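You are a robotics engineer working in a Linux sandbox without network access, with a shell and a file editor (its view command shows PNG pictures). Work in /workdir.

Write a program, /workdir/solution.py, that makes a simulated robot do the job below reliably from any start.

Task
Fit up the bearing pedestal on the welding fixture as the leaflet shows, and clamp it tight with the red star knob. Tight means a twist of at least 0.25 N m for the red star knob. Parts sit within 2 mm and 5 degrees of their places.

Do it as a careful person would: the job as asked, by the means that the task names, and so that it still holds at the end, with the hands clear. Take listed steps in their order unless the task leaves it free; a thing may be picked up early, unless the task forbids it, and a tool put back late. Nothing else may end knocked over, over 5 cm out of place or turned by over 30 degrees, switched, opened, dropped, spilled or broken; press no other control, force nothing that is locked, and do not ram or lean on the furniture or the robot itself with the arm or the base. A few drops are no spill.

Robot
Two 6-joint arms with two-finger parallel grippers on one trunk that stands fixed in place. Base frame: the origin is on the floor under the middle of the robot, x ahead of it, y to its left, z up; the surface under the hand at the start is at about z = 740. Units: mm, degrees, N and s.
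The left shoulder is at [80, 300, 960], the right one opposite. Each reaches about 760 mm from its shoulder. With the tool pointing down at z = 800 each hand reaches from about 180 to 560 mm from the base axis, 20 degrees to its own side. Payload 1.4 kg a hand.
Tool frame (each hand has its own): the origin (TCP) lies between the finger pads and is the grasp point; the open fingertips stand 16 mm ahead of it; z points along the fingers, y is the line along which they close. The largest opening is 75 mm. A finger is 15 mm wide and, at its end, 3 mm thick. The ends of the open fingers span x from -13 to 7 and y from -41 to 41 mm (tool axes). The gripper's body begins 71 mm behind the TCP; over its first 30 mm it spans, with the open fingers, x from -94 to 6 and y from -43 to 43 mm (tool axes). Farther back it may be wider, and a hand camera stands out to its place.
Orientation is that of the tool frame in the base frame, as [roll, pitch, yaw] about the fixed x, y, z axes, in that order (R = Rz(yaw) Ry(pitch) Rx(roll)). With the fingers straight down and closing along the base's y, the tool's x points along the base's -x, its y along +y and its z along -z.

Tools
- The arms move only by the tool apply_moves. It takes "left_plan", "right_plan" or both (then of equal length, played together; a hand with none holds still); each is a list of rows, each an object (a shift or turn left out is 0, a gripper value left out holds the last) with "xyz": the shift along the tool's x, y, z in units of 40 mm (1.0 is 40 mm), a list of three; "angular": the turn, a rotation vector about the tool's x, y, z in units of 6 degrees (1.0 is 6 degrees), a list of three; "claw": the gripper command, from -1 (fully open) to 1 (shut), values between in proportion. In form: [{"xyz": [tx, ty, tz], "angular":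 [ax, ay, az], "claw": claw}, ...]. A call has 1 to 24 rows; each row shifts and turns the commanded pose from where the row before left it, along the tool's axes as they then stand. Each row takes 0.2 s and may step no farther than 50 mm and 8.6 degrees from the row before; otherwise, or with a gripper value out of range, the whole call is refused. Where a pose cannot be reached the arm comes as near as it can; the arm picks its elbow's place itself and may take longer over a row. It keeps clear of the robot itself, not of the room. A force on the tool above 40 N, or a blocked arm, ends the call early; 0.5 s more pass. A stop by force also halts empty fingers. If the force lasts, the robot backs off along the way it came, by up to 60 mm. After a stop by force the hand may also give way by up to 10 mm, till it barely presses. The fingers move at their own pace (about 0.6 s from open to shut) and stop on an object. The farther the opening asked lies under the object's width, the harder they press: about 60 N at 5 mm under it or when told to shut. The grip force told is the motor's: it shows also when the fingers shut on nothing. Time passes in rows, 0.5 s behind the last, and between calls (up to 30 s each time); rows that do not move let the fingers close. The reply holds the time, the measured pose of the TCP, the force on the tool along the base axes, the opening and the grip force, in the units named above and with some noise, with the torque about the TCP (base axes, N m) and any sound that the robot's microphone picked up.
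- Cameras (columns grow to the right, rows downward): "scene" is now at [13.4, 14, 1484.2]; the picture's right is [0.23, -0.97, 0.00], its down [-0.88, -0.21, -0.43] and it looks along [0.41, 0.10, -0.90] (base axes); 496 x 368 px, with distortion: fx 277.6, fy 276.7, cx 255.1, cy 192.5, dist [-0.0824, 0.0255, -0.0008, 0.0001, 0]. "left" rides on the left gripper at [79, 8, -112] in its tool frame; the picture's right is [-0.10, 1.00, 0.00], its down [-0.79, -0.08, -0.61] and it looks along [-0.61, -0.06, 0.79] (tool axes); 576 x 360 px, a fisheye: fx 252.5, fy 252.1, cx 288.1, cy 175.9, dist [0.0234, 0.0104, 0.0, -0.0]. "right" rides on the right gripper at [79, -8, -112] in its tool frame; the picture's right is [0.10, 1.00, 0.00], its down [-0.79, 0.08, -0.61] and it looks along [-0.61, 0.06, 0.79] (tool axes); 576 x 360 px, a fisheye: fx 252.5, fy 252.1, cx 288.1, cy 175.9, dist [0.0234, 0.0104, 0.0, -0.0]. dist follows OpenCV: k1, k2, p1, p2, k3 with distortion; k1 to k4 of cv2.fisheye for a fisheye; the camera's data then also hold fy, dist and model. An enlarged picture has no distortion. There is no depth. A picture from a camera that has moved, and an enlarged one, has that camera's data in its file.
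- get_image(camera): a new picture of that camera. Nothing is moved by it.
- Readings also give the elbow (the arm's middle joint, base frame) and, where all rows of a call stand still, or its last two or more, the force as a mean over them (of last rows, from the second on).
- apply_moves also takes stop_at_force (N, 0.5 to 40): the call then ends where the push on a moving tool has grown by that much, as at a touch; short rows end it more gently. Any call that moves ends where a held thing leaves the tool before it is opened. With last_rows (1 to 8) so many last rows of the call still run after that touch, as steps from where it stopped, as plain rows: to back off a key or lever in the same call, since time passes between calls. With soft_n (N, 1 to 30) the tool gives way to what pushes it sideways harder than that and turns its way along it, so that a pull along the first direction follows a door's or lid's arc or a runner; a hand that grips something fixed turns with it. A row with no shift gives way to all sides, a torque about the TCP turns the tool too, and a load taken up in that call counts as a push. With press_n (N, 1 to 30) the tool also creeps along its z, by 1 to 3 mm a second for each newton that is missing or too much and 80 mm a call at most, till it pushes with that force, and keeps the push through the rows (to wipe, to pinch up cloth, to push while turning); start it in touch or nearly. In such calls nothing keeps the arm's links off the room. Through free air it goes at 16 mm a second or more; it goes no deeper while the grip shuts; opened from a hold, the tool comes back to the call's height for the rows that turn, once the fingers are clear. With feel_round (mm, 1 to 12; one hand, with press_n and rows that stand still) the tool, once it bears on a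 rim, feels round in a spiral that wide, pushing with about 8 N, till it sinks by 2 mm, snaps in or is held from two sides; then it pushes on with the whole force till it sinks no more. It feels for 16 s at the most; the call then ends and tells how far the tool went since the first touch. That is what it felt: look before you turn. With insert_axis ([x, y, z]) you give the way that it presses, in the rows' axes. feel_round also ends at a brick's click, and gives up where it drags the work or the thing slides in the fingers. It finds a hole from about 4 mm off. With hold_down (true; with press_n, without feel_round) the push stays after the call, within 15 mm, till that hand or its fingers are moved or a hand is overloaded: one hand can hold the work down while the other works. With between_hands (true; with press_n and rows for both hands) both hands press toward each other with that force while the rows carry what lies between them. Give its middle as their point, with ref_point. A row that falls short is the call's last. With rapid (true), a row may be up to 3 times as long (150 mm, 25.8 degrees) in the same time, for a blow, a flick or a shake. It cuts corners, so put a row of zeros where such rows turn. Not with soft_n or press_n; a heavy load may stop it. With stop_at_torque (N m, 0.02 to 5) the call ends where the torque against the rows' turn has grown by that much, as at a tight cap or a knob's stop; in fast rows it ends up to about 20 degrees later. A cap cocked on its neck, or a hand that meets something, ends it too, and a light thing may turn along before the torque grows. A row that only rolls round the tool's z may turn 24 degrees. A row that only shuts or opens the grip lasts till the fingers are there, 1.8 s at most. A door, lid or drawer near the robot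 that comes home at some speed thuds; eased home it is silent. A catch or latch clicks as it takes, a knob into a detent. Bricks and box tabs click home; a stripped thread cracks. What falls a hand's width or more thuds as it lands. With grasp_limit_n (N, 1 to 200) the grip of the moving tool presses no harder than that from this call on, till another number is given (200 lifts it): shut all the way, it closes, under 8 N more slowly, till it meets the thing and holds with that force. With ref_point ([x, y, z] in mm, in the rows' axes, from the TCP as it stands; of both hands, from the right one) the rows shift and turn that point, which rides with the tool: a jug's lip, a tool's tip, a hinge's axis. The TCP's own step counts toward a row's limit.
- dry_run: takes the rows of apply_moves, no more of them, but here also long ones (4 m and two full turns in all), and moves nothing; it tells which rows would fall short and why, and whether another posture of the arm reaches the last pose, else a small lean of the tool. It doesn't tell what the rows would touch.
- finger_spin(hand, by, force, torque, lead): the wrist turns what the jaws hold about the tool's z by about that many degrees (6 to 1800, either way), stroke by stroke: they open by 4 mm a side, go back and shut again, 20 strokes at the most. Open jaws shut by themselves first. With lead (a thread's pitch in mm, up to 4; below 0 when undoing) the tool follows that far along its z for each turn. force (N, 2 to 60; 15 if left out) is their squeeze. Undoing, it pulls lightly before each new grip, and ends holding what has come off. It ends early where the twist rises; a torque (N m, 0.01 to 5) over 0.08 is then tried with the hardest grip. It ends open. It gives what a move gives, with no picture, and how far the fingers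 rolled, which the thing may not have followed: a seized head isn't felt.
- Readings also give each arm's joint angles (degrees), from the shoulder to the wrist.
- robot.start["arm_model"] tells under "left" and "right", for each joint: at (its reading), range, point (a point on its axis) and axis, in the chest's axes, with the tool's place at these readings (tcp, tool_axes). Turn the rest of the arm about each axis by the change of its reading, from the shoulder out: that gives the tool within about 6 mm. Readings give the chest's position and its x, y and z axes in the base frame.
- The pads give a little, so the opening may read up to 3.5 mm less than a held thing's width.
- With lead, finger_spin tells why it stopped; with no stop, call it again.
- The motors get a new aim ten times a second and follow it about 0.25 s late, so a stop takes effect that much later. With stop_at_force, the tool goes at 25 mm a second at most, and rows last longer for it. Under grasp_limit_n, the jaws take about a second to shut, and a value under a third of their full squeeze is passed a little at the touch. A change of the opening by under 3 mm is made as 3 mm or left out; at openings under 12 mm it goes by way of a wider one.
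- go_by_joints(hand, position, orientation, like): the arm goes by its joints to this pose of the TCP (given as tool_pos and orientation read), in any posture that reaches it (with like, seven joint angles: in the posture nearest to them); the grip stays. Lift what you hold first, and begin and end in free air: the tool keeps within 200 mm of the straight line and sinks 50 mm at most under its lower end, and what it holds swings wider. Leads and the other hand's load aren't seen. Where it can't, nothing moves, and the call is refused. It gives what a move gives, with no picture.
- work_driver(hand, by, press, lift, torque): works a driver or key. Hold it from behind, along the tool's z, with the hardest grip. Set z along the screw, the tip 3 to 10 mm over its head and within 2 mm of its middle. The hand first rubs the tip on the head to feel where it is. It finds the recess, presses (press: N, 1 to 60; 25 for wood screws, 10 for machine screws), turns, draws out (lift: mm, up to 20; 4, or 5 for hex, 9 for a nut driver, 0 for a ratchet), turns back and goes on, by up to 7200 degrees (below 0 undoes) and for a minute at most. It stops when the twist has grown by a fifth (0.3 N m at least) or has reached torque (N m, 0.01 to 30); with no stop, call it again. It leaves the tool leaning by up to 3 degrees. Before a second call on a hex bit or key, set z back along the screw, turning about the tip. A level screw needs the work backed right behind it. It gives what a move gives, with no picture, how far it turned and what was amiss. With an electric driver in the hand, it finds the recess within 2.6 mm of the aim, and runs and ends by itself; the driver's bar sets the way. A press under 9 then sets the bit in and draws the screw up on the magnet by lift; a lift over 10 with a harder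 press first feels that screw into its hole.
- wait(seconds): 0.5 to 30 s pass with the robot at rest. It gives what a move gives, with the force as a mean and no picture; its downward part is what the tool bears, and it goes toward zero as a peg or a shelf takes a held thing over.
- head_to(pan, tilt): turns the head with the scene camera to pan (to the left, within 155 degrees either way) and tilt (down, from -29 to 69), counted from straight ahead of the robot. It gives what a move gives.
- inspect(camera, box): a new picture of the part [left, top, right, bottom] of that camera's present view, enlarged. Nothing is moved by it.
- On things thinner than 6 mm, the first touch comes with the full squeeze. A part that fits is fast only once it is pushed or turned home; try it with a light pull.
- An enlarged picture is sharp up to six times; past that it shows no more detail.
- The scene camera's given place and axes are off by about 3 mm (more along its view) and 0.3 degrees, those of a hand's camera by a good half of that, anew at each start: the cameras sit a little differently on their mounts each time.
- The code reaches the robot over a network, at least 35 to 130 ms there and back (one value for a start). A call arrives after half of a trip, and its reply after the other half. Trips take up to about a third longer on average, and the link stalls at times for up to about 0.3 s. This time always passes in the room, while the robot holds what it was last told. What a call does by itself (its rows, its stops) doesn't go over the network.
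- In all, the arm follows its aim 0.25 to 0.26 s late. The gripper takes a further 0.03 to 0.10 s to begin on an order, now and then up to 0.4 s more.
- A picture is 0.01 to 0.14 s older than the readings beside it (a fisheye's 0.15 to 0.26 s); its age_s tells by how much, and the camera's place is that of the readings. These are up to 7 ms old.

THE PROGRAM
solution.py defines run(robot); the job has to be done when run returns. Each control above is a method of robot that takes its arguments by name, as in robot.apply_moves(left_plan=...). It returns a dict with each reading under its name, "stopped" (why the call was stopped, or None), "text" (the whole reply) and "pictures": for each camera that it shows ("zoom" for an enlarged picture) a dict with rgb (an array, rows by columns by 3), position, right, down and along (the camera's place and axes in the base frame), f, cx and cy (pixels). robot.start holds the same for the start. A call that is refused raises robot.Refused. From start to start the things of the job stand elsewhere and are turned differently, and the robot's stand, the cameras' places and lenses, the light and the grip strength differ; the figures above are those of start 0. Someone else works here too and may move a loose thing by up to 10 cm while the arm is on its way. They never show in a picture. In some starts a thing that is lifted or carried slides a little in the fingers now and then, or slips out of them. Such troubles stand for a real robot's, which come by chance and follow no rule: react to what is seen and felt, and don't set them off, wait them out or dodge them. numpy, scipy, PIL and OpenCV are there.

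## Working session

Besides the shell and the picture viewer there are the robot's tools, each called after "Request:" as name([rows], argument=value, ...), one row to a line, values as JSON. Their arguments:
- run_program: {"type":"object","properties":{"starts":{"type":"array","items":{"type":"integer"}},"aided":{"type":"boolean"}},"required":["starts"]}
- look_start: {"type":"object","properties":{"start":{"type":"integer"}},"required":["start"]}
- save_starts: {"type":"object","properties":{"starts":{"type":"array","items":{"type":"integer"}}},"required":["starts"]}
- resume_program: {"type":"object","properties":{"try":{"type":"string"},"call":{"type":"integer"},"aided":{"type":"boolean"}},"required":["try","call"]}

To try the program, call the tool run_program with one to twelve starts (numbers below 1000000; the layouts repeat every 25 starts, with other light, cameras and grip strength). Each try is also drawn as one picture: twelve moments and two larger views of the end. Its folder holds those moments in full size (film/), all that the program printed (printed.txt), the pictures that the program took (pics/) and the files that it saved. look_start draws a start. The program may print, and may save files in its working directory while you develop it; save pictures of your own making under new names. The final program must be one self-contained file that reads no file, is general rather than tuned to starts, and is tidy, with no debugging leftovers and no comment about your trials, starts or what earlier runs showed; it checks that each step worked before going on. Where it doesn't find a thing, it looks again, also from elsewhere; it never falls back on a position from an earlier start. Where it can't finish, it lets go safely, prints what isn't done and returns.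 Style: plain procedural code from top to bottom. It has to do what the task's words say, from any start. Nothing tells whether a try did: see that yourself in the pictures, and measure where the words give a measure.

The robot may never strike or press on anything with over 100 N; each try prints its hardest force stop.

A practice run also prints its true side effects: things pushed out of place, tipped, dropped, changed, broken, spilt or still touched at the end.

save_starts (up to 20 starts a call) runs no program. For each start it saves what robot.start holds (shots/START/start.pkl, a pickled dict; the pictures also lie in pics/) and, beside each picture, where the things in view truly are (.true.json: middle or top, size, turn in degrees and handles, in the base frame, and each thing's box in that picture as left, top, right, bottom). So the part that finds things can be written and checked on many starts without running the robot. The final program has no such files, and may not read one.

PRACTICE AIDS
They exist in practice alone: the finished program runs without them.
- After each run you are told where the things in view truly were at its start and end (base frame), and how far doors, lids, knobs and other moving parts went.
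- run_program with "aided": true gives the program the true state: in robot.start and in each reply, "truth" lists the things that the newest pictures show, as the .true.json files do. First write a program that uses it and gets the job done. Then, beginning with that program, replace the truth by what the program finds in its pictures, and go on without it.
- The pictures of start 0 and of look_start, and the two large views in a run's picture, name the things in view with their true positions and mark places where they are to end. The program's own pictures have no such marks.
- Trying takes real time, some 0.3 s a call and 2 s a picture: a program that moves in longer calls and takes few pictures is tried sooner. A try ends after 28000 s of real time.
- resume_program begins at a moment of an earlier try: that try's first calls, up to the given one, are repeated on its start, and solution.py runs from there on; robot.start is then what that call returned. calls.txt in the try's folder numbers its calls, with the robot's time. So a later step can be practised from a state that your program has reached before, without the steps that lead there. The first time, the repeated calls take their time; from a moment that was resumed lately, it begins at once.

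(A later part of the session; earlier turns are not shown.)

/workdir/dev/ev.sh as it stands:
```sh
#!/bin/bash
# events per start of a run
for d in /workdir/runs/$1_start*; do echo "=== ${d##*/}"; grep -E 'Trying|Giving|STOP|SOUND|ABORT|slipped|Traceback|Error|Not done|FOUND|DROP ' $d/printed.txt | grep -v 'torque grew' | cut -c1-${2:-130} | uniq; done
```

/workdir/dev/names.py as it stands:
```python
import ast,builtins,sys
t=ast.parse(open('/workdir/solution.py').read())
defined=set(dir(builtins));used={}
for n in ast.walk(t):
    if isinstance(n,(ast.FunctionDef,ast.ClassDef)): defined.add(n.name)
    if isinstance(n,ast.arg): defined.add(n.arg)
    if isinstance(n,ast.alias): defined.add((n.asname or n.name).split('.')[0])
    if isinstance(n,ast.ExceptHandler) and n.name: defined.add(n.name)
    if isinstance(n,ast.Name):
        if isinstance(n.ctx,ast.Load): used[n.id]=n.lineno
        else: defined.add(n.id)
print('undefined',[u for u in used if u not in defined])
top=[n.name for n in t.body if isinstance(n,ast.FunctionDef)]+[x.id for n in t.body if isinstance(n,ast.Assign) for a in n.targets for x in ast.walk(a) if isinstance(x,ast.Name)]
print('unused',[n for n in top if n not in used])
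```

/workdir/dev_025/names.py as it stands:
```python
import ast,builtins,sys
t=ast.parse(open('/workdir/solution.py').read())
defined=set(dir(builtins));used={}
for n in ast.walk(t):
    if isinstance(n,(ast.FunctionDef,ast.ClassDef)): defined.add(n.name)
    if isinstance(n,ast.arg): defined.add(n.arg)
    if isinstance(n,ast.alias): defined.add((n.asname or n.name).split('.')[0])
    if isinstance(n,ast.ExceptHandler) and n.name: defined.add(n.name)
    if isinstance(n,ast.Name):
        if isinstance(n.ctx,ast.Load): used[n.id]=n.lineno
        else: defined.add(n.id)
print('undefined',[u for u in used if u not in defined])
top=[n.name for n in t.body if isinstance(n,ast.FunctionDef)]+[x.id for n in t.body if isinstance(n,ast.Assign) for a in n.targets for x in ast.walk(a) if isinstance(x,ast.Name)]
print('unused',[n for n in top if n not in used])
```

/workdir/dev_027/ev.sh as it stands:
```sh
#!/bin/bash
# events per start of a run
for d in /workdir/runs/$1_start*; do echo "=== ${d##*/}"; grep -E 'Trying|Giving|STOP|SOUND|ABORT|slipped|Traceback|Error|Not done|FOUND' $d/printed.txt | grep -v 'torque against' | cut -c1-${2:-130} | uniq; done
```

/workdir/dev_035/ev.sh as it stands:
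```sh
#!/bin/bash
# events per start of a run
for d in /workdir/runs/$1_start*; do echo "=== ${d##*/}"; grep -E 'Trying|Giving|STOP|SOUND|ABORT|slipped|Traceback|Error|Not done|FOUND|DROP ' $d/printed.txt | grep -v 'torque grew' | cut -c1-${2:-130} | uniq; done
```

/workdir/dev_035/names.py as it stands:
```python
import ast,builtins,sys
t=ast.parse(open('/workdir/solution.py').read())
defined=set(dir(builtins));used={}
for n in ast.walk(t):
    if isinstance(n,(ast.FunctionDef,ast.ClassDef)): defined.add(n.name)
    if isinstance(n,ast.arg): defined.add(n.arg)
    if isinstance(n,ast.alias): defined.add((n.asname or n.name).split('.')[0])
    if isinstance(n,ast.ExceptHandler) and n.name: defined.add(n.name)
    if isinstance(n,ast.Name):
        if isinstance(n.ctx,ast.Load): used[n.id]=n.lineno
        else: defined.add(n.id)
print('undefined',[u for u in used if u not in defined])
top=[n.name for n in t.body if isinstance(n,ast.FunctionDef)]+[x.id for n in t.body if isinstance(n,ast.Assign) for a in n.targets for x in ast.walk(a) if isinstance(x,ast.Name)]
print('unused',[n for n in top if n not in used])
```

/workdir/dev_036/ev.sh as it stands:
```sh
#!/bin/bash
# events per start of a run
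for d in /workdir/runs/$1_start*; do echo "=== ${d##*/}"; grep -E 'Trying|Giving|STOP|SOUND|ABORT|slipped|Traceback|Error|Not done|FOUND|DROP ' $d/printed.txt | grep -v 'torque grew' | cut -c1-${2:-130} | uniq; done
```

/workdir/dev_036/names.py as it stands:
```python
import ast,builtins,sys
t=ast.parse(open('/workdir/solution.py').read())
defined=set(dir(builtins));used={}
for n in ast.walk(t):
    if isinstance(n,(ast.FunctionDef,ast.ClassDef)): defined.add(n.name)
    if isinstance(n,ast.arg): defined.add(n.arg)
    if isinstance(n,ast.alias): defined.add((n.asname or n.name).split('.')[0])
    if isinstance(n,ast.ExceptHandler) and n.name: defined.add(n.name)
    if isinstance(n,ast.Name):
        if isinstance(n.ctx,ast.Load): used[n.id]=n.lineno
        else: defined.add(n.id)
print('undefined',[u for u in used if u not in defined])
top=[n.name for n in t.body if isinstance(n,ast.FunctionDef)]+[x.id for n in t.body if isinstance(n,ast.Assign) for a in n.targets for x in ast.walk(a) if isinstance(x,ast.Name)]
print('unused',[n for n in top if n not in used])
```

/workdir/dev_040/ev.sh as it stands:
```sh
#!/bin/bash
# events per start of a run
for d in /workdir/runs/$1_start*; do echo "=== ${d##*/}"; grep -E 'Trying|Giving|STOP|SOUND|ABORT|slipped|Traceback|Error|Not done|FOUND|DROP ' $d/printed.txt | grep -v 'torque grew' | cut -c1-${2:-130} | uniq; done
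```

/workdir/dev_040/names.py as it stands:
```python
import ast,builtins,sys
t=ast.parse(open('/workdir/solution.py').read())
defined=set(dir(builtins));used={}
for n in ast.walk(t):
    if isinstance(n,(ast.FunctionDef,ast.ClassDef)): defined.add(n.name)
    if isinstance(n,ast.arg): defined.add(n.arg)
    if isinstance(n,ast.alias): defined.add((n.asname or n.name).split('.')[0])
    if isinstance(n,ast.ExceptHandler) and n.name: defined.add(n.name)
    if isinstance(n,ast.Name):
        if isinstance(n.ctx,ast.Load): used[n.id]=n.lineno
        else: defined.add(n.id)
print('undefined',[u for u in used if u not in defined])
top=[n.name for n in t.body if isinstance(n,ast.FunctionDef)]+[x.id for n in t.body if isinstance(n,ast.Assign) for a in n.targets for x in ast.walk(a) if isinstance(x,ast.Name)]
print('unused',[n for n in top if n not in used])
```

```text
.................................................................................................................................................................................................................................................................................................................................................................................................................................................................................................................................................................................................................................................................................................................................................................................................................................................................................................................................................................................................................................................................................................................................................................................................................................................................................................................................................................................................................................................................................................................................................................................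..................................................................................................................................................................................................................................................................................................................................................................................................................................................................................................................................................................................................................................................................................................................................................................................................................................................................................................................................................................................... END 1033 real 2532 fitted 12

start 117: the program ran to its end; ended at 1328 s after 781 calls; force stops 0; side effects: none; picture: runs/040_start117/film.png
truly, at the start (base frame, mm): locating pin middle [400.0, -263.0, 762.0], turned -55.0 degrees; locating pin middle [294.0, -105.0, 762.0], turned 152.0 degrees; foot plate middle [504.0, 97.0, 763.0], turned -58.0 degrees; top plate middle [585.0, 148.0, 763.0], turned -58.0 degrees; side plate middle [604.0, -345.0, 774.0], turned -93.0 degrees; cross web middle [512.0, -340.0, 769.0], turned -93.0 degrees; side plate middle [650.0, -348.0, 774.0], turned -93.0 degrees; cross web middle [558.0, -343.0, 769.0], turned -93.0 degrees; turned boss middle [547.0, 245.0, 751.0], turned 174.0 degrees; copper clamp pad middle [367.0, 42.0, 745.0], turned 61.0 degrees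; red star knob middle [299.0, 130.0, 753.0], turned 39.0 degrees; new tip middle [430.0, 340.0, 767.0], turned -90.0 degrees; tip holder middle [430.0, 340.0, 747.0], turned -90.0 degrees; burnt tip middle [430.0, 490.0, 869.0], turned -90.0 degrees; gas nozzle middle [430.0, 490.0, 856.0], turned -90.0 degrees; scrap tray middle [590.0, 350.0, 754.0], turned -90.0 degrees
truly, at the end (base frame, mm): locating pin middle [520.0, -60.0, 781.0], turned 66.0 degrees; foot plate middle [521.0, -110.0, 789.0], turned -90.0 degrees; top plate middle [521.0, -110.0, 843.0], turned -89.0 degrees; side plate middle [503.0, -110.0, 816.0], turned -90.0 degrees; cross web middle [521.0, -137.0, 816.0], turned 0.0 degrees; side plate middle [539.0, -110.0, 816.0], turned -90.0 degrees; cross web middle [521.0, -83.0, 816.0], turned 0.0 degrees; turned boss middle [521.0, -110.0, 851.0], turned 115.0 degrees; copper clamp pad middle [520.0, -110.0, 867.0], turned 31.0 degrees; red star knob middle [520.0, -110.0, 885.0], turned -83.0 degrees; rusty flat bar middle [115.0, -842.0, 826.0], turned -88.0 degrees; rusty flat bar middle [43.0, -841.0, 826.0], turned -86.0 degrees; rusty flat bar middle [187.0, -839.0, 826.0], turned -88.0 degrees; rusty flat bar middle [257.0, -841.0, 826.0], turned -93.0 degrees; gas nozzle middle [430.0, 490.0, 856.0], turned -90.0 degrees
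................................................................................................................................................................................................................................................................................................................................................................................................................................................................................................................................................................................................................................................................................................................................................................................................................................................................................................................................................................................................................................................................................................................................................................................................................................................................................................................................................................................................................................................................................................................................................................................................................................................................................................................................................................................................................................................................................................................................................................................................................................................................................................................................................................................................................................................................................................................................................................................................................................................................................................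....................................................................... END 781 real 1888 fitted 12

start 118: the program ran to its end; ended at 1351 s after 798 calls; force stops 0; side effects: none; picture: runs/040_start118/film.png
truly, at the start (base frame, mm): locating pin middle [385.0, -243.0, 762.0], turned -7.0 degrees; locating pin middle [305.0, -182.0, 762.0], turned 23.0 degrees; foot plate middle [491.0, 140.0, 763.0], turned -89.0 degrees; top plate middle [587.0, 142.0, 763.0], turned -89.0 degrees; side plate middle [483.0, -386.0, 774.0], turned -81.0 degrees; cross web middle [392.0, -400.0, 769.0], turned -81.0 degrees; side plate middle [528.0, -380.0, 774.0], turned -81.0 degrees; cross web middle [437.0, -393.0, 769.0], turned -81.0 degrees; turned boss middle [336.0, 250.0, 751.0], turned 152.0 degrees; copper clamp pad middle [241.0, -218.0, 745.0], turned -117.0 degrees; red star knob middle [338.0, 94.0, 753.0], turned -42.0 degrees; new tip middle [380.0, 340.0, 767.0], turned -90.0 degrees; tip holder middle [380.0, 340.0, 747.0], turned -90.0 degrees; pin holder middle [315.0, -355.0, 751.0], turned -90.0 degrees; plate holder middle [460.0, -390.0, 749.0], turned -81.0 degrees; burnt tip middle [380.0, 490.0, 869.0], turned -90.0 degrees
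truly, at the end (base frame, mm): locating pin middle [470.0, -60.0, 781.0], turned 3.0 degrees; foot plate middle [470.0, -110.0, 789.0], turned -90.0 degrees; top plate middle [470.0, -109.0, 843.0], turned -90.0 degrees; side plate middle [452.0, -109.0, 816.0], turned -90.0 degrees; cross web middle [470.0, -137.0, 816.0], turned 0.0 degrees; side plate middle [488.0, -109.0, 816.0], turned -90.0 degrees; cross web middle [470.0, -82.0, 816.0], turned 1.0 degrees; turned boss middle [470.0, -109.0, 851.0], turned 113.0 degrees; copper clamp pad middle [471.0, -110.0, 867.0], turned -17.0 degrees; red star knob middle [470.0, -110.0, 885.0], turned -118.0 degrees; rusty flat bar middle [65.0, -842.0, 826.0], turned -88.0 degrees; rusty flat bar middle [137.0, -839.0, 826.0], turned -88.0 degrees; rusty flat bar middle [-7.0, -841.0, 826.0], turned -86.0 degrees; rusty flat bar middle [207.0, -841.0, 826.0], turned -93.0 degrees; gas nozzle middle [380.0, 490.0, 856.0], turned -90.0 degrees; pin holder middle [315.0, -355.0, 751.0], turned -90.0 degrees
..............................................................................................................................................................................................................................................................................................................................................................................................................................................................................................................................................................................................................................................................................................................................................................................................................................................................................................................................................................................................................................................................................................................................................................................................................................................................................................................................................................................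......................................................................................................................................................................................................................................................................................................................................................................................................................................................................................................................................................................................................................................................................................................................................................................................................................................................................................................................................................................................................................................................................................................................................................................................... END 798 real 2013 fitted 12

start 119: the program ran to its end; ended at 1393 s after 827 calls; force stops 0; side effects: none; picture: runs/040_start119/film.png
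truly, at the start (base frame, mm): locating pin middle [558.0, -191.0, 762.0], turned 4.0 degrees; locating pin middle [370.0, -466.0, 762.0], turned 29.0 degrees; foot plate middle [370.0, 143.0, 763.0], turned -64.0 degrees; top plate middle [457.0, 184.0, 763.0], turned -64.0 degrees; side plate middle [493.0, -359.0, 774.0], turned -84.0 degrees; cross web middle [402.0, -368.0, 769.0], turned -84.0 degrees; side plate middle [539.0, -354.0, 774.0], turned -84.0 degrees; cross web middle [447.0, -363.0, 769.0], turned -84.0 degrees; turned boss middle [241.0, -145.0, 751.0], turned 79.0 degrees; copper clamp pad middle [253.0, -1.0, 745.0], turned 99.0 degrees; red star knob middle [335.0, -141.0, 753.0], turned -81.0 degrees; new tip middle [380.0, 340.0, 767.0], turned -90.0 degrees; tip holder middle [380.0, 340.0, 747.0], turned -90.0 degrees; plate holder middle [470.0, -361.0, 749.0], turned -84.0 degrees; pin holder middle [315.0, -355.0, 751.0], turned -90.0 degrees; burnt tip middle [380.0, 490.0, 869.0], turned -90.0 degrees
truly, at the end (base frame, mm): locating pin middle [470.0, -60.0, 781.0], turned 85.0 degrees; foot plate middle [470.0, -110.0, 789.0], turned -90.0 degrees; top plate middle [471.0, -110.0, 843.0], turned -90.0 degrees; side plate middle [453.0, -110.0, 816.0], turned -90.0 degrees; cross web middle [471.0, -137.0, 816.0], turned 0.0 degrees; side plate middle [489.0, -110.0, 816.0], turned -90.0 degrees; cross web middle [471.0, -83.0, 816.0], turned 0.0 degrees; turned boss middle [471.0, -110.0, 851.0], turned -173.0 degrees; copper clamp pad middle [470.0, -109.0, 867.0], turned 30.0 degrees; red star knob middle [470.0, -110.0, 885.0], turned -116.0 degrees; rusty flat bar middle [65.0, -842.0, 826.0], turned -88.0 degrees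; rusty flat bar middle [137.0, -839.0, 826.0], turned -88.0 degrees; rusty flat bar middle [-7.0, -841.0, 826.0], turned -86.0 degrees; rusty flat bar middle [207.0, -841.0, 826.0], turned -93.0 degrees; gas nozzle middle [380.0, 490.0, 856.0], turned -90.0 degrees; pin holder middle [315.0, -355.0, 751.0], turned -90.0 degrees
.....................................................................................................................................................................................................................................................................................................................................................................................................................................................................................................................................................................................................................................................................................................................................................................................................................................................................................................................................................................................................................................................................................................................................................................................................................................................................................................................................................................................................................................................................................................................................................................................................................................................................................................................................................................................................................................................................................................................................................................................................................................................................................................................................................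.................................................................................................................................................................................................................................................................................................................................................................................................................. END 827 real 2060 fitted 12
```

```bash
cd /workdir && cat build.sh && ls && wc -l solution.py dev/*.py && bash dev/ev.sh 040 160 | head -150
```

```text
#!/bin/bash
# no argument: the clean file. With "dev" or a file: debug wrappers (and that file) appended.
cd /workdir/dev
python3 - "$1" <<'P'
import re,sys,os,ast
s=''.join(open(f'/workdir/dev/{f}.py').read().rstrip()+'\n\n\n' for f in 'head geo edge models kin track find plan move seek job knob top'.split()).strip()+'\n'
a=sys.argv[1]
if a:
    s+=open('dbg.py').read()+(open(a).read() if os.path.exists(a) else '')
else:
    s=re.sub(r'(?m)^\s*?say\(.*\n','',s)
ast.parse(s)
open('/workdir/solution.py','w').write(s)
P
build.sh
clean_036.py
dev
dev_024
dev_025
dev_027
dev_030
dev_031
dev_033
dev_034
dev_035
dev_036
dev_040
pics
runs
shots
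solution.py
start0
  2220 solution.py
    39 dev/base.py
     6 dev/cases.py
    63 dev/dbg.py
   302 dev/edge.py
   144 dev/find.py
   113 dev/geo.py
     1 dev/head.py
    16 dev/ins.py
   247 dev/job.py
   102 dev/kin.py
   103 dev/knob.py
    17 dev/layouts.py
    11 dev/lib.py
    42 dev/meas.py
   109 dev/models.py
    17 dev/mont.py
   215 dev/move.py
    14 dev/names.py
    20 dev/off.py
   289 dev/plan.py
    14 dev/pp.py
   199 dev/seek.py
   135 dev/top.py
    10 dev/tr.py
   174 dev/track.py
    11 dev/vm.py
  4633 total
=== 040_start110
=== 040_start111
Trying again: the first side plate no longer stands right.
=== 040_start112
Trying again: the pad has moved.
=== 040_start113
=== 040_start114
[224] STOP stopped in row 12 (right hand): the held thing left the tool; the commanded pose is now the measured one
Trying again: the right hand met something.
The first side plate has slipped out of the fingers.
=== 040_start115
[54] STOP stopped in row 7 (right hand): the held thing left the tool; the commanded pose is now the measured one
Trying again: the right hand met something.
The first pin has slipped out of the fingers.
=== 040_start116
[97] STOP stopped in row 7 (right hand): the held thing left the tool; the commanded pose is now the measured one
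Trying again: the right hand met something.
The second pin has slipped out of the fingers.
Trying again: the fingers missed the second pin.
Trying again: the boss is not where it was.
=== 040_start117
=== 040_start118
=== 040_start119
Trying again: the second pin is not where it was.
```

```bash
cd /workdir && ./build.sh && python3 dev/names.py && wc solution.py && sed -n 1,560p solution.py
```

```text
undefined []
unused ['run']
  2142  13710 101665 solution.py
"""Fits up the bearing pedestal on the welding fixture and clamps it with the star knob."""


import collections
import contextlib
import functools
import itertools

import cv2
import numpy as np
from numpy.linalg import norm
from scipy.spatial.transform import Rotation


class Setback(Exception):
    """A step did not work out, and can be tried again."""


class Impasse(Exception):
    """The job cannot go on."""


# ---------------------------------------------------------------- poses


def turn(vector):
    """Rotation matrix of a rotation vector in degrees."""
    return cv2.Rodrigues(np.radians(np.array(vector, float)))[0]


def turn_vector(R):
    return Rotation.from_matrix(R).as_rotvec(degrees=True)


def pose(p=(0, 0, 0), R=np.eye(3)):
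    T = np.eye(4)
    T[:3, :3] = R
    T[:3, 3] = p
    return T


def flat_pose(x, y, z, yaw=0.0):
    return pose((x, y, z), turn((0, 0, yaw)))


def inv(T):
    return pose(-T[:3, :3].T @ T[:3, 3], T[:3, :3].T)


def carry(T, points):
    return np.asarray(points, float) @ T[:3, :3].T + T[:3, 3]


def nudged(T, step):
    """T shifted (mm) and turned (degrees) along and about its own axes."""
    return T @ pose(step[:3], turn(step[3:]))


def shifted(T, step):
    """T shifted and turned about its origin along the outer axes."""
    return pose(T[:3, 3] + step[:3], turn(step[3:]) @ T[:3, :3])


def raised(T, height):
    return pose((0, 0, height)) @ T


def gap(A, B):
    """Shift and turn from A to B in the outer frame."""
    return np.r_[B[:3, 3] - A[:3, 3], turn_vector(B[:3, :3] @ A[:3, :3].T)]


def yaw_of(T):
    return np.degrees(np.arctan2(T[1, 0], T[0, 0]))


def lean_of(T):
    return np.degrees(np.arccos(np.clip(T[2, 2], -1, 1)))


def unit(v):
    return v / (np.linalg.norm(v, axis=-1, keepdims=True) + 1e-12)


def in_batches(work, rows):
    """The arrays that work gives for these rows, made a few hundred rows at a time to spare memory."""
    return [np.concatenate(parts) for parts in zip(*map(work, np.array_split(rows, len(rows) // 300 + 1)))]


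# ---------------------------------------------------------------- cameras


def camera_pose(pic):
    u, _, vt = np.linalg.svd(np.column_stack([pic["right"], pic["down"], pic["along"]]))
    return pose(pic["position"], u @ vt)


def project(pic, P):
    """Pixels of points given in the camera's frame."""
    model = pic.get("model")
    if model == "fisheye":
        k = pic["dist"]
        r = np.hypot(P[..., 0], P[..., 1]) + 1e-9
        a = np.arctan2(r, P[..., 2])
        scale = a * (1 + k[0] * a**2 + k[1] * a**4 + k[2] * a**6 + k[3] * a**8) / r
        x, y = P[..., 0] * scale, P[..., 1] * scale
    else:
        z = np.maximum(P[..., 2], 1e-3)
        x, y = P[..., 0] / z, P[..., 1] / z
        if model == "radial":
            k1, k2, p1, p2, k3 = pic["dist"]
            s = np.minimum(x * x + y * y, 4.0)
            g = 1 + k1 * s + k2 * s**2 + k3 * s**3
            x, y = (x * g + 2 * p1 * x * y + p2 * (s + 2 * x * x),
                    y * g + 2 * p2 * x * y + p1 * (s + 2 * y * y))
    return np.stack([pic["f"] * x + pic["cx"], pic.get("fy", pic["f"]) * y + pic["cy"]], -1)


# ---------------------------------------------------------------- solids
# A model is a list of prisms. A prism holds its edges, with the normals of the
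# two faces that meet there, and a raster of its cross-section for hiding.

RASTER = 4.0


def circle(r, x=0.0, y=0.0, n=48):
    a = np.arange(n) * 2 * np.pi / n
    return np.column_stack([x + r * np.cos(a), y + r * np.sin(a)])


def oblong(w, d, x=0.0, y=0.0):
    return np.array([[-w, -d], [w, -d], [w, d], [-w, d]]) / 2 + (x, y)


def mirrored(half):
    """Closed outline from its right half, listed from the bottom up."""
    half = np.array(half, float)
    return np.vstack([half, half[::-1] * (-1, 1)])


def prism(outline, z0, z1, holes=(), tapered=None, frame=np.eye(4), rims=(1, 1), bores=True):
    core = outline if tapered is None else tapered
    edges = []
    for k, loop in enumerate([outline] + [h[::-1] for h in holes]):
        n = len(loop)
        low = np.column_stack([loop, np.full(n, z0)])
        top = np.column_stack([loop if k else core, np.full(n, z1)])
        side = unit(np.cross(np.roll(low, -1, 0) - low, top - low))
        before = np.roll(side, 1, 0)
        up = np.tile([0.0, 0.0, 1.0], (n, 1))
        sharp = np.ones((n, 1))
        if rims[1]:
            edges.append(np.hstack([top, np.roll(top, -1, 0), side, up, sharp]))
        if k == 0 or bores:
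            if rims[0]:
                edges.append(np.hstack([low, np.roll(low, -1, 0), side, -up, sharp]))
            edges.append(np.hstack([low, top, side, before, (side * before).sum(1, keepdims=True) < 0.3]))
    e = np.vstack(edges)
    R = frame[:3, :3]
    e = np.hstack([carry(frame, e[:, :3]), carry(frame, e[:, 3:6]), e[:, 6:9] @ R.T, e[:, 9:12] @ R.T, e[:, 12:]])
    lo, hi = core.min(0), core.max(0)
    section = np.zeros(np.ceil((hi - lo) * RASTER).astype(int)[::-1] + 2, np.uint8)
    cv2.fillPoly(section, [np.round((p - lo) * RASTER).astype(np.int32) for p in [core, *holes]], 1)
    section = cv2.erode(section, np.ones((3, 3)), borderValue=0)
    return dict(edges=e, into=inv(frame), lo=np.r_[lo, z0] + 0.15, hi=np.r_[hi, z1] - 0.15, section=section)


def placed(model, T):
    """The model moved by T."""
    R = T[:3, :3]
    moved = []
    for s in model:
        e = s["edges"]
        e = np.hstack([carry(T, e[:, :3]), carry(T, e[:, 3:6]), e[:, 6:9] @ R.T, e[:, 9:12] @ R.T, e[:, 12:]])
        moved.append(dict(s, edges=e, into=s["into"] @ inv(T)))
    return moved


def edge_points(model, spacing):
    """Points about so far apart along the model's sharp edges."""
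    e = np.vstack([solid["edges"] for solid in model])
    e = e[e[:, 12] > 0]
    length = norm(e[:, 3:6] - e[:, :3], axis=1)
    total = np.cumsum(length)
    at = np.arange(0, total[-1], spacing)
    k = np.searchsorted(total, at)
    return e[k, 3:6] + ((total[k] - at) / length[k])[:, None] * (e[k, :3] - e[k, 3:6])


def inside(solid, q):
    """Whether points, given in the solid's own frame, lie in its cross-section."""
    cell = np.round((q[..., :2] - solid["lo"][:2] + 0.15) * RASTER).astype(int)
    h, w = solid["section"].shape
    return solid["section"][np.clip(cell[..., 1], 0, h - 1), np.clip(cell[..., 0], 0, w - 1)] > 0


def hidden(solids, eye, points):
    out = np.zeros(len(points), bool)
    for s in solids:
        p = carry(s["into"], points)
        d = carry(s["into"], eye) - p + 1e-9
        a, b = (s["lo"] - p) / d, (s["hi"] - p) / d
        near = np.maximum(np.minimum(a, b).max(1), 0.0)
        far = np.minimum(np.maximum(a, b).min(1), 1.0)
        k = np.flatnonzero((near < far) & ~out)
        if len(k):
            t = near[k, None] + (far - near)[k, None] * np.linspace(0, 1, 20)
            out[k] = inside(s, p[k, None] + t[..., None] * d[k, None]).any(1)
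    return out


def visible_edges(pic, model, seen_as, screens=(), spacing=5.0, margin=3):
    """Points on the model's visible edges, with the edges' directions.

    seen_as is the model's pose in the camera's frame; screens are solids in that frame."""
    eye = inv(seen_as)[:3, 3]
    e = np.vstack([s["edges"] for s in model])
    view = unit(eye - (e[:, :3] + e[:, 3:6]) / 2)
    f1, f2 = (view * e[:, 6:9]).sum(1), (view * e[:, 9:12]).sum(1)
    ids = np.flatnonzero(np.where(e[:, 12] > 0, np.maximum(f1, f2) > 0, f1 * f2 < 0))
    a, b = e[ids, :3], e[ids, 3:6]
    length = norm(project(pic, carry(seen_as, a)) - project(pic, carry(seen_as, b)), axis=1)
    total = np.cumsum(np.minimum(length, 1500))
    at = np.arange(spacing / 2, total[-1], spacing)
    k = np.searchsorted(total, at)
    part = 1 - (total[k] - at) / np.minimum(length, 1500)[k]
    points, along = a[k] + part[:, None] * (b - a)[k], unit(b - a)[k]
    P = carry(seen_as, points)
    uv = project(pic, P)
    h, w = pic["rgb"].shape[:2]
    ok = (P[:, 2] > 10) & (uv > margin).all(1) & (uv < (w - 1 - margin, h - 1 - margin)).all(1)
    ok[ok] = ~hidden(model, eye, points[ok])
    ok[ok] = ~hidden(screens, np.zeros(3), P[ok])
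    return points[ok], along[ok]


def telling_edges(pic, model, seen_as, screens, spacing=5.0):
    """The visible edges, less those that fall where the picture is marked as showing something else."""
    points, along = visible_edges(pic, model, seen_as, screens, spacing)
    u, v = np.round(project(pic, carry(seen_as, points))).astype(int).T
    keep = pic["free"][v, u] > 0 if "free" in pic else slice(None)
    return points[keep], along[keep]


# ---------------------------------------------------------------- fitting models to pictures


def tones(pic):
    """The picture, smoothed, on a scale where dark and bright edges count alike."""
    if "tones" not in pic:
        pic["tones"] = cv2.GaussianBlur(np.sqrt(pic["rgb"] + np.float32(6)), (0, 0), 0.8)
    return pic["tones"]


def across(pic, seen_as, points, along):
    uv = project(pic, carry(seen_as, points))
    t = unit(project(pic, carry(seen_as, points + 0.1 * along)) - uv)
    return uv, np.column_stack([-t[:, 1], t[:, 0]])


def levers(pic, seen_as, points, uv, normal):
    """How far edge points move across their edges for a step of the pose."""
    moved = [project(pic, carry(nudged(seen_as, d), points)) - uv for d in 0.01 * np.eye(6)]
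    return np.column_stack([(m * normal).sum(1) * 100 for m in moved])


def worth(J):
    """Weights under which the few edge points that alone fix some part of the pose count for more."""
    own = ((J @ np.linalg.inv(J.T @ J + np.eye(6))) * J).sum(1)
    return own + 0.5 * own.mean()


def edge_profile(pic, uv, normal, reach):
    """Strength of the step in tone at each whole pixel along the normals."""
    s = np.arange(-reach - 1, reach + 2, dtype=np.float32)
    tangent = normal[:, ::-1] * (1, -1)
    total = 0
    for side in (-2, 0, 2):
        at = ((uv + side * tangent)[:, None] + s[None, :, None] * normal[:, None]).astype(np.float32)
        total = total + cv2.remap(tones(pic), at, None, cv2.INTER_LINEAR, borderMode=cv2.BORDER_REPLICATE)
    return norm(total[:, 2:] - total[:, :-2], axis=2) / 3


def nearest_edges(pic, uv, normal, reach, floor=0.35):
    """Offset to the likeliest picture edge along each normal, and its weight."""
    g = edge_profile(pic, uv, normal, reach + 1)
    left, mid, right = g[:, :-2], g[:, 1:-1], g[:, 2:]
    s = np.arange(-reach, reach + 1)
    peak = (mid >= left) & (mid > right) & (mid > floor)
    merit = peak * mid / (mid + 3 * floor) / (1 + (s / (0.6 * reach)) ** 2)
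    i, k = np.arange(len(uv)), merit.argmax(1)
    bend = np.minimum(left[i, k] - 2 * mid[i, k] + right[i, k], -1e-6)
    offset = s[k] + np.clip(0.5 * (left[i, k] - right[i, k]) / bend, -0.5, 0.5)
    return offset, peak[i, k] * mid[i, k] / (mid[i, k] + 2 * floor)


def edge_maps(pic, slack):
    """For eight directions: how surely, in per cent, an edge of that direction lies within slack pixels."""
    if "sharp maps" not in pic:
        xx, xy, yy = np.zeros((3, *pic["rgb"].shape[:2]), np.float32)
        for channel in range(3):
            t = cv2.GaussianBlur(tones(pic)[..., channel], (0, 0), 0.6)
            gx, gy = cv2.Sobel(t, -1, 1, 0) / 4, cv2.Sobel(t, -1, 0, 1) / 4
            xx, xy, yy = xx + gx * gx, xy + gx * gy, yy + gy * gy
        pic["sharp maps"] = []
        for a in np.arange(8) * np.pi / 8:
            c, s = float(np.cos(a)), float(np.sin(a))
            power = np.maximum(c * c * xx + 2 * c * s * xy + s * s * yy, 0)
            m = np.maximum(np.sqrt(power) - 2 * np.sqrt(np.maximum(xx + yy - power, 0)) - 0.25, 0)
            pic["sharp maps"].append(np.round(250 * m / (m + 0.5)).astype(np.uint8))
    if ("maps", slack) not in pic:
        disc, around = cv2.getStructuringElement(cv2.MORPH_ELLIPSE, (2 * slack - 1,) * 2), (8 * slack + 15,) * 2
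        wide = (cv2.GaussianBlur(cv2.dilate(m, disc) / np.float32(2.5), (0, 0), 0.5 * slack + 0.3) for m in pic["sharp maps"])
        pic["maps", slack] = np.array([np.round(m - 0.6 * cv2.blur(m, around)).astype(np.int8) for m in wide])
    return pic["maps", slack]


def edge_score(maps, uv, normal, weights=None):
    """For each row of pixels, how well edges with these normals lie there."""
    way = np.round(np.arctan2(normal[..., 1], normal[..., 0]) * 8 / np.pi).astype(int) % 8
    u, v = np.round(uv).astype(int).transpose(2, 0, 1)
    _, h, w = maps.shape
    seen = (u >= 0) & (u < w) & (v >= 0) & (v < h)
    return np.average(maps[way, v.clip(0, h - 1), u.clip(0, w - 1)] * seen, 1, weights) / 100


def try_steps(pic, slack, guess, steps, points, along, weights):
    """For each step from the guess: how well these edge points then lie on edges, and the pixels of a few of them."""
    R = guess[:3, :3] @ Rotation.from_rotvec(steps[:, 3:], degrees=True).as_matrix()
    P = points @ R.transpose(0, 2, 1) + carry(guess, steps[:, :3])[:, None]
    at = project(pic, P)
    t = project(pic, P + 0.1 * along @ R.transpose(0, 2, 1)) - at
    return edge_score(edge_maps(pic, slack), at, t[..., ::-1] * (-1, 1), weights), at[:, ::10].copy()


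def search(pic, model, guess, spread, screens=(), keep=3):
    """The poses near guess that best lay the model's edges on the picture's.

    spread is the guess's covariance along and about the model's axes."""
    points, along = telling_edges(pic, model, guess, screens)
    if len(points) < 12:
        return [guess]
    points, along = points[::len(points) // 200 + 1], along[::len(points) // 200 + 1]
    uv, normal = across(pic, guess, points, along)
    root = np.linalg.cholesky(spread + 1e-8 * np.eye(6))
    wander = max(norm(project(pic, carry(nudged(guess, r), points)) - uv, axis=1).mean() for r in root.T)
    if wander < 1.5:
        return [guess]
    rng, weights = np.random.default_rng(0), worth(levers(pic, guess, points, uv, normal))
    z = rng.normal(size=(int(np.clip(200 * wander, 600, 4000)), 6)) * 1.3
    z[0] = 0
    for slack in [s for s in (10, 6, 3) if s < wander * 0.7] + [2, 1]:
        x = z @ root.T
        score, marks = in_batches(lambda steps: try_steps(pic, slack, guess, steps, points, along, weights), x)
        order = np.argsort(0.003 * (z * z).sum(1) - score)
        best = []
        while len(order) and len(best) < 12:
            best.append(order[0])
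            order = order[norm(marks[order] - marks[order[0]], axis=2).mean(1) > 1.5 * slack]
        found = [nudged(guess, x[k]) for k in best[:keep]]
        sizes = rng.choice([0.3, 0.6, 1.2], size=(len(best), 120, 1)) * min(slack / wander, 0.6)
        sizes[:, 0] = 0
        z = (z[best][:, None] + sizes * rng.normal(size=(len(best), 120, 6))).reshape(-1, 6)
    return found


def step_between(A, B):
    """The step that nudges A into B."""
    D = inv(A) @ B
    return np.r_[D[:3, 3], turn_vector(D[:3, :3])]


def refine(pics, model, start, guess, spread, screens=(), reaches=(6, 4, 3, 2, 2)):
    """Fits the model to pictures taken from one place.

    Returns its pose, the information that the edges gave on it, and the share of its edges found."""
    S, prior = start, np.linalg.inv(spread + 1e-8 * np.eye(6))
    info, share = np.zeros((6, 6)), 0.0
    for n, reach in enumerate(reaches):
        if n % 2 == 0:
            samples = [telling_edges(pic, model, S, screens, 4.0) for pic in pics]
        rows, misses, weights = [], [], []
        for pic, (points, along) in zip(pics, samples):
            if len(points):
                uv, normal = across(pic, S, points, along)
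                offset, weight = nearest_edges(pic, uv, normal, reach)
                rows.append(levers(pic, S, points, uv, normal))
                misses.append(offset)
                weights.append(weight)
        if sum(map(len, misses)) < 12:
            return S, np.zeros((6, 6)), 0.0
        J, miss, weight = np.vstack(rows), np.concatenate(misses), np.concatenate(weights)
        pull, x = step_between(S, guess), np.zeros(6)
        for _ in range(6):
            w = weight / (1 + ((miss - J @ x) / (0.3 * reach)) ** 2) * min(1.0, 12 / np.sqrt(len(miss))) * 0.5
            info = (J.T * w) @ J
            x = np.linalg.solve(info + prior, (J.T * w) @ miss + prior @ pull)
        S = nudged(S, x)
        share = np.average((weight > 0) & (np.abs(miss - J @ x) < 1.2), weights=worth(J))
    return S, info, share


def locate(pics, model, guess, spread, screens=()):
    """Searches the first picture for the model and refines the best finds on all."""
    fits = [refine(pics, model, S, guess, spread, screens) for S in search(pics[0], model, guess, spread, screens)]
    prior = np.linalg.inv(spread + 1e-8 * np.eye(6))
    return max(fits, key=lambda f: f[2] - 0.004 * step_between(guess, f[0]) @ prior @ step_between(guess, f[0]))


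def adjoint(T):
    """Turns a step in the frame T into the same step in the outer frame."""
    R, (x, y, z) = T[:3, :3], T[:3, 3]
    lever = np.radians([[0, -z, y], [z, 0, -x], [-y, x, 0]])
    return np.block([[R, lever @ R], [np.zeros((3, 3)), R]])


def spread_of(shift, angle, about=np.eye(4)):
    """Covariance of a pose that may be off by these shifts and angles in the frame about."""
    A = adjoint(about) * np.r_[np.broadcast_to(shift, 3), np.broadcast_to(angle, 3)]
    return A @ A.T


# ---------------------------------------------------------------- the things
# Each has its origin in the middle of its underside, x along its length and z up.
# The fixture's origin lies in its top face, with y pointing away from the robot.

TABLE = 740.0
FIXTURE_HEIGHT = 35.5
STUD_TOP = 106.8
UPRIGHT = pose(R=turn((90, 0, 0)))


def star(lobe_at, lobe, core, n=120):
    a = np.arange(n) * 2 * np.pi / n
    b = (a + np.pi / 6) % (np.pi / 3) - np.pi / 6
    chord = lobe**2 - (lobe_at * np.sin(b)) ** 2
    r = np.maximum(np.where(chord > 0, lobe_at * np.cos(b) + np.sqrt(np.abs(chord)), 0), core)
    return np.column_stack([r * np.cos(a), r * np.sin(a)])


GRID = [circle(8.3, x, y) for x in (-100, -50, 0, 50, 100) for y in (-50, 0, 50) if x or y]
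FIXTURE = [prism(oblong(250, 149.6), -FIXTURE_HEIGHT, 0, GRID, bores=False, rims=(0, 1)),
           prism(circle(22.1), 0, 10), prism(circle(4.85, n=36), 10, STUD_TOP, rims=(0, 1))]
PIN = [prism(circle(7.8), 0, 16.6, rims=(1, 0)), prism(circle(12), 16.6, 26.3),
       prism(circle(6), 26.3, 39, rims=(1, 0)), prism(circle(6), 39, 44, tapered=circle(3.5), rims=(0, 1))]
FOOT = [prism(oblong(128, 58), 0, 6, [circle(7.2), circle(6.5, 50), circle(6.5, -50)]
              + [oblong(17.2, 7.2, x, y) for x in (-33, 33) for y in (-18, 18)])]
SIDE_PLATE = [prism(mirrored([(25, 5.5), (25, 0), (41, 0), (41, 5.5), (48, 5.5), (40, 53.5), (30.55, 53.5),
                              (30.55, 29.3), (23.45, 29.3), (23.45, 53.5), (13, 53.5), (13, 59)]),
                    -3, 3, frame=UPRIGHT)]
WEB = [prism(mirrored([(14.5, 0), (14.5, 24.7), (21.5, 24.7), (21.5, 0), (29, 0), (29, 48)]), -3, 3, frame=UPRIGHT)]
TOP = [prism(oblong(80, 58), 0, 6, [circle(10.3), oblong(27.1, 7, 0, 18), oblong(27.1, 7, 0, -18)])]
BOSS = [prism(circle(9.2), 0, 0.8, [circle(6.2)], circle(10), rims=(1, 0)),
        prism(circle(10), 0.8, 5.5, [circle(5.55)], rims=(1, 0)),
        prism(circle(16.4), 5.5, 6.1, tapered=circle(17), rims=(1, 0)),
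        prism(circle(17), 6.1, 20.9, [circle(5.55)], bores=False),
        prism(circle(17), 20.9, 21.5, [circle(6.2)], circle(16.4), rims=(0, 1), bores=False)]
PAD = [prism(circle(20), 0, 9.3), prism(circle(20), 9.3, 9.9, [circle(6.2)], circle(19.4), rims=(0, 1), bores=False)]
LOBES, LOBE_FACES = star(16.1, 7.2, 16.3), star(16.1, 5.7, 14.8)
KNOB = [prism(circle(10.4), 0, 0.6, [circle(6.2)], circle(11), rims=(1, 0)), prism(circle(11), 0.6, 11.8, rims=(1, 0)),
        prism(LOBE_FACES, 11.8, 13.3, tapered=LOBES, rims=(1, 0)), prism(LOBES, 13.3, 24.5),
        prism(LOBES, 24.5, 26, [circle(6.95)], LOBE_FACES, rims=(0, 1), bores=False)]
RACK = [prism(oblong(120, 180), 0, 18.8, [oblong(98.8, 7.5, 0, 23), oblong(98.8, 7.5, 0, 69),
                                          oblong(61, 7.5, 0, -23), oblong(61, 7.5, 0, -69)], bores=False, rims=(0, 1))]
REST = [prism(oblong(100, 170), 0, 8, rims=(0, 1))] + [prism(oblong(10, 158, x), 8, 20, rims=(0, 1)) for x in (-31, 31)]
PIN_HOLDER = [prism(oblong(110, 50), 0, 22, [circle(8.7, -28.5), circle(8.7, 28.5)], bores=False)]
TIP_HOLDER = [prism(oblong(60, 60), 0, 15), prism(circle(5.5), 15, 49, tapered=circle(4))]
TRAY = [prism(oblong(100, 80), 0, 28)]

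# What stands fixed on the bench with the fixture: its lugs and the welding gun.
FITTINGS = [prism(oblong(296, 26), -35, -22), prism(oblong(330, 80, -735, -90), -35, 120)]
# A leaning leaflet: whole, in strips that stay straight in a fisheye picture, and as steps that the hands keep clear of.
SHEET = pose((0, 0, 2), turn((63, 0, 0)))
LEAFLET = [prism(oblong(424, 300, 0, 150), -3, 0, frame=SHEET, rims=(0, 1))]
LEAFLET_STRIPS = [prism(oblong(56, 306, x, 147), -3, 0, frame=SHEET) for x in np.linspace(-189, 189, 8)]
LEAFLET_STEPS = [prism(oblong(440, 200, 0, 100 + 14 * k), 0, 28 * (k + 1)) for k in range(10)]
# The plate that carries the arms, in the base frame, and the same with the berth that the hands give it.
STAND = [prism(oblong(400, 860, -38), 845, 868)]
STAND_BERTH = [prism(oblong(456, 900, -38), 845, 875)]

# Colours as log red/green, log green/blue and log brightness against the table, with their spread.
BLACK = (-0.02, -0.07, -0.95), (0.10, 0.10, 0.30)
STEEL = (-0.06, -0.09, -0.45), (0.05, 0.06, 0.40)
GREY = (-0.02, -0.04, -0.80), (0.06, 0.07, 0.55)
WOOD = (0.15, 0.22, -0.10), (0.07, 0.09, 0.40)
BRASS = (0.23, 0.85, -0.45), (0.13, 0.35, 1.00)
COPPER = (0.45, 0.38, -0.50), (0.15, 0.17, 0.80)
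RED = (0.75, 0.03, -0.70), (0.22, 0.13, 0.60)
YELLOW = (0.17, 1.05, 0.10), (0.12, 0.35, 0.60)

# Name: model, colour, and the turn about z after which it looks the same (0 if it is round).
THINGS = {
    "fixture": (FIXTURE, BLACK, 180), "rack": (RACK, WOOD, 360), "rest": (REST, STEEL, 360),
    "pin holder": (PIN_HOLDER, WOOD, 180), "tip holder": (TIP_HOLDER, WOOD, 90), "tray": (TRAY, YELLOW, 180),
    "first pin": (PIN, BRASS, 0), "second pin": (PIN, BRASS, 0), "foot plate": (FOOT, STEEL, 180),
    "first side plate": (SIDE_PLATE, STEEL, 180), "second side plate": (SIDE_PLATE, STEEL, 180),
    "first web": (WEB, STEEL, 180), "second web": (WEB, STEEL, 180), "top plate": (TOP, STEEL, 180),
    "boss": (BOSS, GREY, 0), "pad": (PAD, COPPER, 0), "knob": (KNOB, RED, 60),
}
MODEL, COLOUR, PERIOD = ({name: row[k] for name, row in THINGS.items()} for k in range(3))

# The ways in which each part can lie on a level top, upright first, and those in which it can lean on something.
FLAT, ROLLED, TURNED_OVER = np.eye(4), pose(R=turn((90, 0, 0))), pose(R=turn((180, 0, 0)))
PIN_ATTITUDES = [pose(R=turn((angle, 0, 0))) for angle in (0, 75, 90)]
ATTITUDES = {
    "first pin": PIN_ATTITUDES, "second pin": PIN_ATTITUDES, "foot plate": [FLAT], "top plate": [FLAT],
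    "first side plate": [FLAT, ROLLED], "second side plate": [FLAT, ROLLED], "first web": [FLAT, ROLLED],
    "second web": [FLAT, ROLLED], "boss": [FLAT, ROLLED, TURNED_OVER], "pad": [FLAT, ROLLED],
    "knob": [FLAT, pose(R=turn((51, 0, 0))), pose(R=turn((45, 0, 0)) @ turn((0, 0, 30))), ROLLED, TURNED_OVER],
}
ROUND_LEANS = [pose(R=turn((angle, 0, 0))) for angle in (20, 40, 60, 115, 135, 160)]
PLATE_LEANS = [pose(R=turn(angle * np.r_[axis, 0])) for axis in circle(1, n=8) for angle in (12, 25, 40, 55, 72)]
LEANS = {name: [lean @ ways[-1] for lean in PLATE_LEANS] if PERIOD[name] == 180 else ROUND_LEANS for name, ways in ATTITUDES.items()}
# For the parts that look much the same end for end: the turn that swaps their ends.
TWINS = {name: pose((0, 0, length)) @ TURNED_OVER for name, length in
         {"first pin": 42.9, "second pin": 42.9, "first web": 48, "second web": 48, "boss": 27, "knob": 37.8}.items()}

# Where the plates wait, in their holders' frames.
HOMES = {
    "rack": {"first side plate": pose((0, 69, 5)), "second side plate": pose((0, 23, 5)),
             "first web": pose((0, -23, 5)), "second web": pose((0, -69, 5))},
    "rest": {"foot plate": pose((0, -48, 20)), "top plate": pose((0, 48, 20))},
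}

# The leaflet's steps in their order, with each part's seat in the fixture's frame.
SEATS = {
    "first pin": pose((-50, 0, -16.6)), "second pin": pose((50, 0, -16.6)), "foot plate": pose((0, 0, 10)),
    "first side plate": pose((0, 18, 10.5)), "second side plate": pose((0, -18, 10.5)),
    "first web": flat_pose(-27, 0, 16, 90), "second web": flat_pose(27, 0, 16, 90),
    "top plate": pose((0, 0, 64)), "boss": pose((0, 0, 64.7)), "pad": pose((0, 0, 86.5)), "knob": pose((0, 0, 96.4)),
}


# ---------------------------------------------------------------- the arms

SIDE = {"left": 1.0, "right": -1.0}
OTHER = {"left": "right", "right": "left"}
UPPER_ARM, FOREARM, ELBOW_BEND, WRIST_LINK = 264.0, 252.2, 13.74, 74.0
WRIST_TO_TCP = np.array([44.0, 0.0, 166.7])
JOINT_LOW = np.array([-148.0, -88.0, 2.0, -88.0, 2.0, -118.0])
JOINT_HIGH = np.array([173.0, 118.0, 175.0, 88.0, 178.0, 118.0])
DOWN = np.diag([-1.0, 1.0, -1.0])


def tool_pose(p, yaw=0.0, tilt=0.0):
    """Fingers down and closing level, swung by tilt towards the heading yaw."""
    return pose(p, turn((0, 0, yaw)) @ turn((0, -tilt, 0)) @ DOWN)


def tipped(hand, T, angle):
    """Poses (..., 4, 4) tipped about their origins, so that what points down swings away from the shoulder."""
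    out = T[..., :3, 3] - (60.0, 300.0 * SIDE[hand], 0.0)
    turns = unit(np.cross(out, (0, 0, 1))) * np.asarray(angle)[..., None]
    R = Rotation.from_rotvec(turns.reshape(-1, 3), degrees=True).as_matrix().reshape(*turns.shape, 3)
    T = np.array(np.broadcast_to(T, (*turns.shape[:-1], 4, 4)))
    T[..., :3, :3] = R @ T[..., :3, :3]
    return T


def joints_for(hand, T, offsets=0.0):
```

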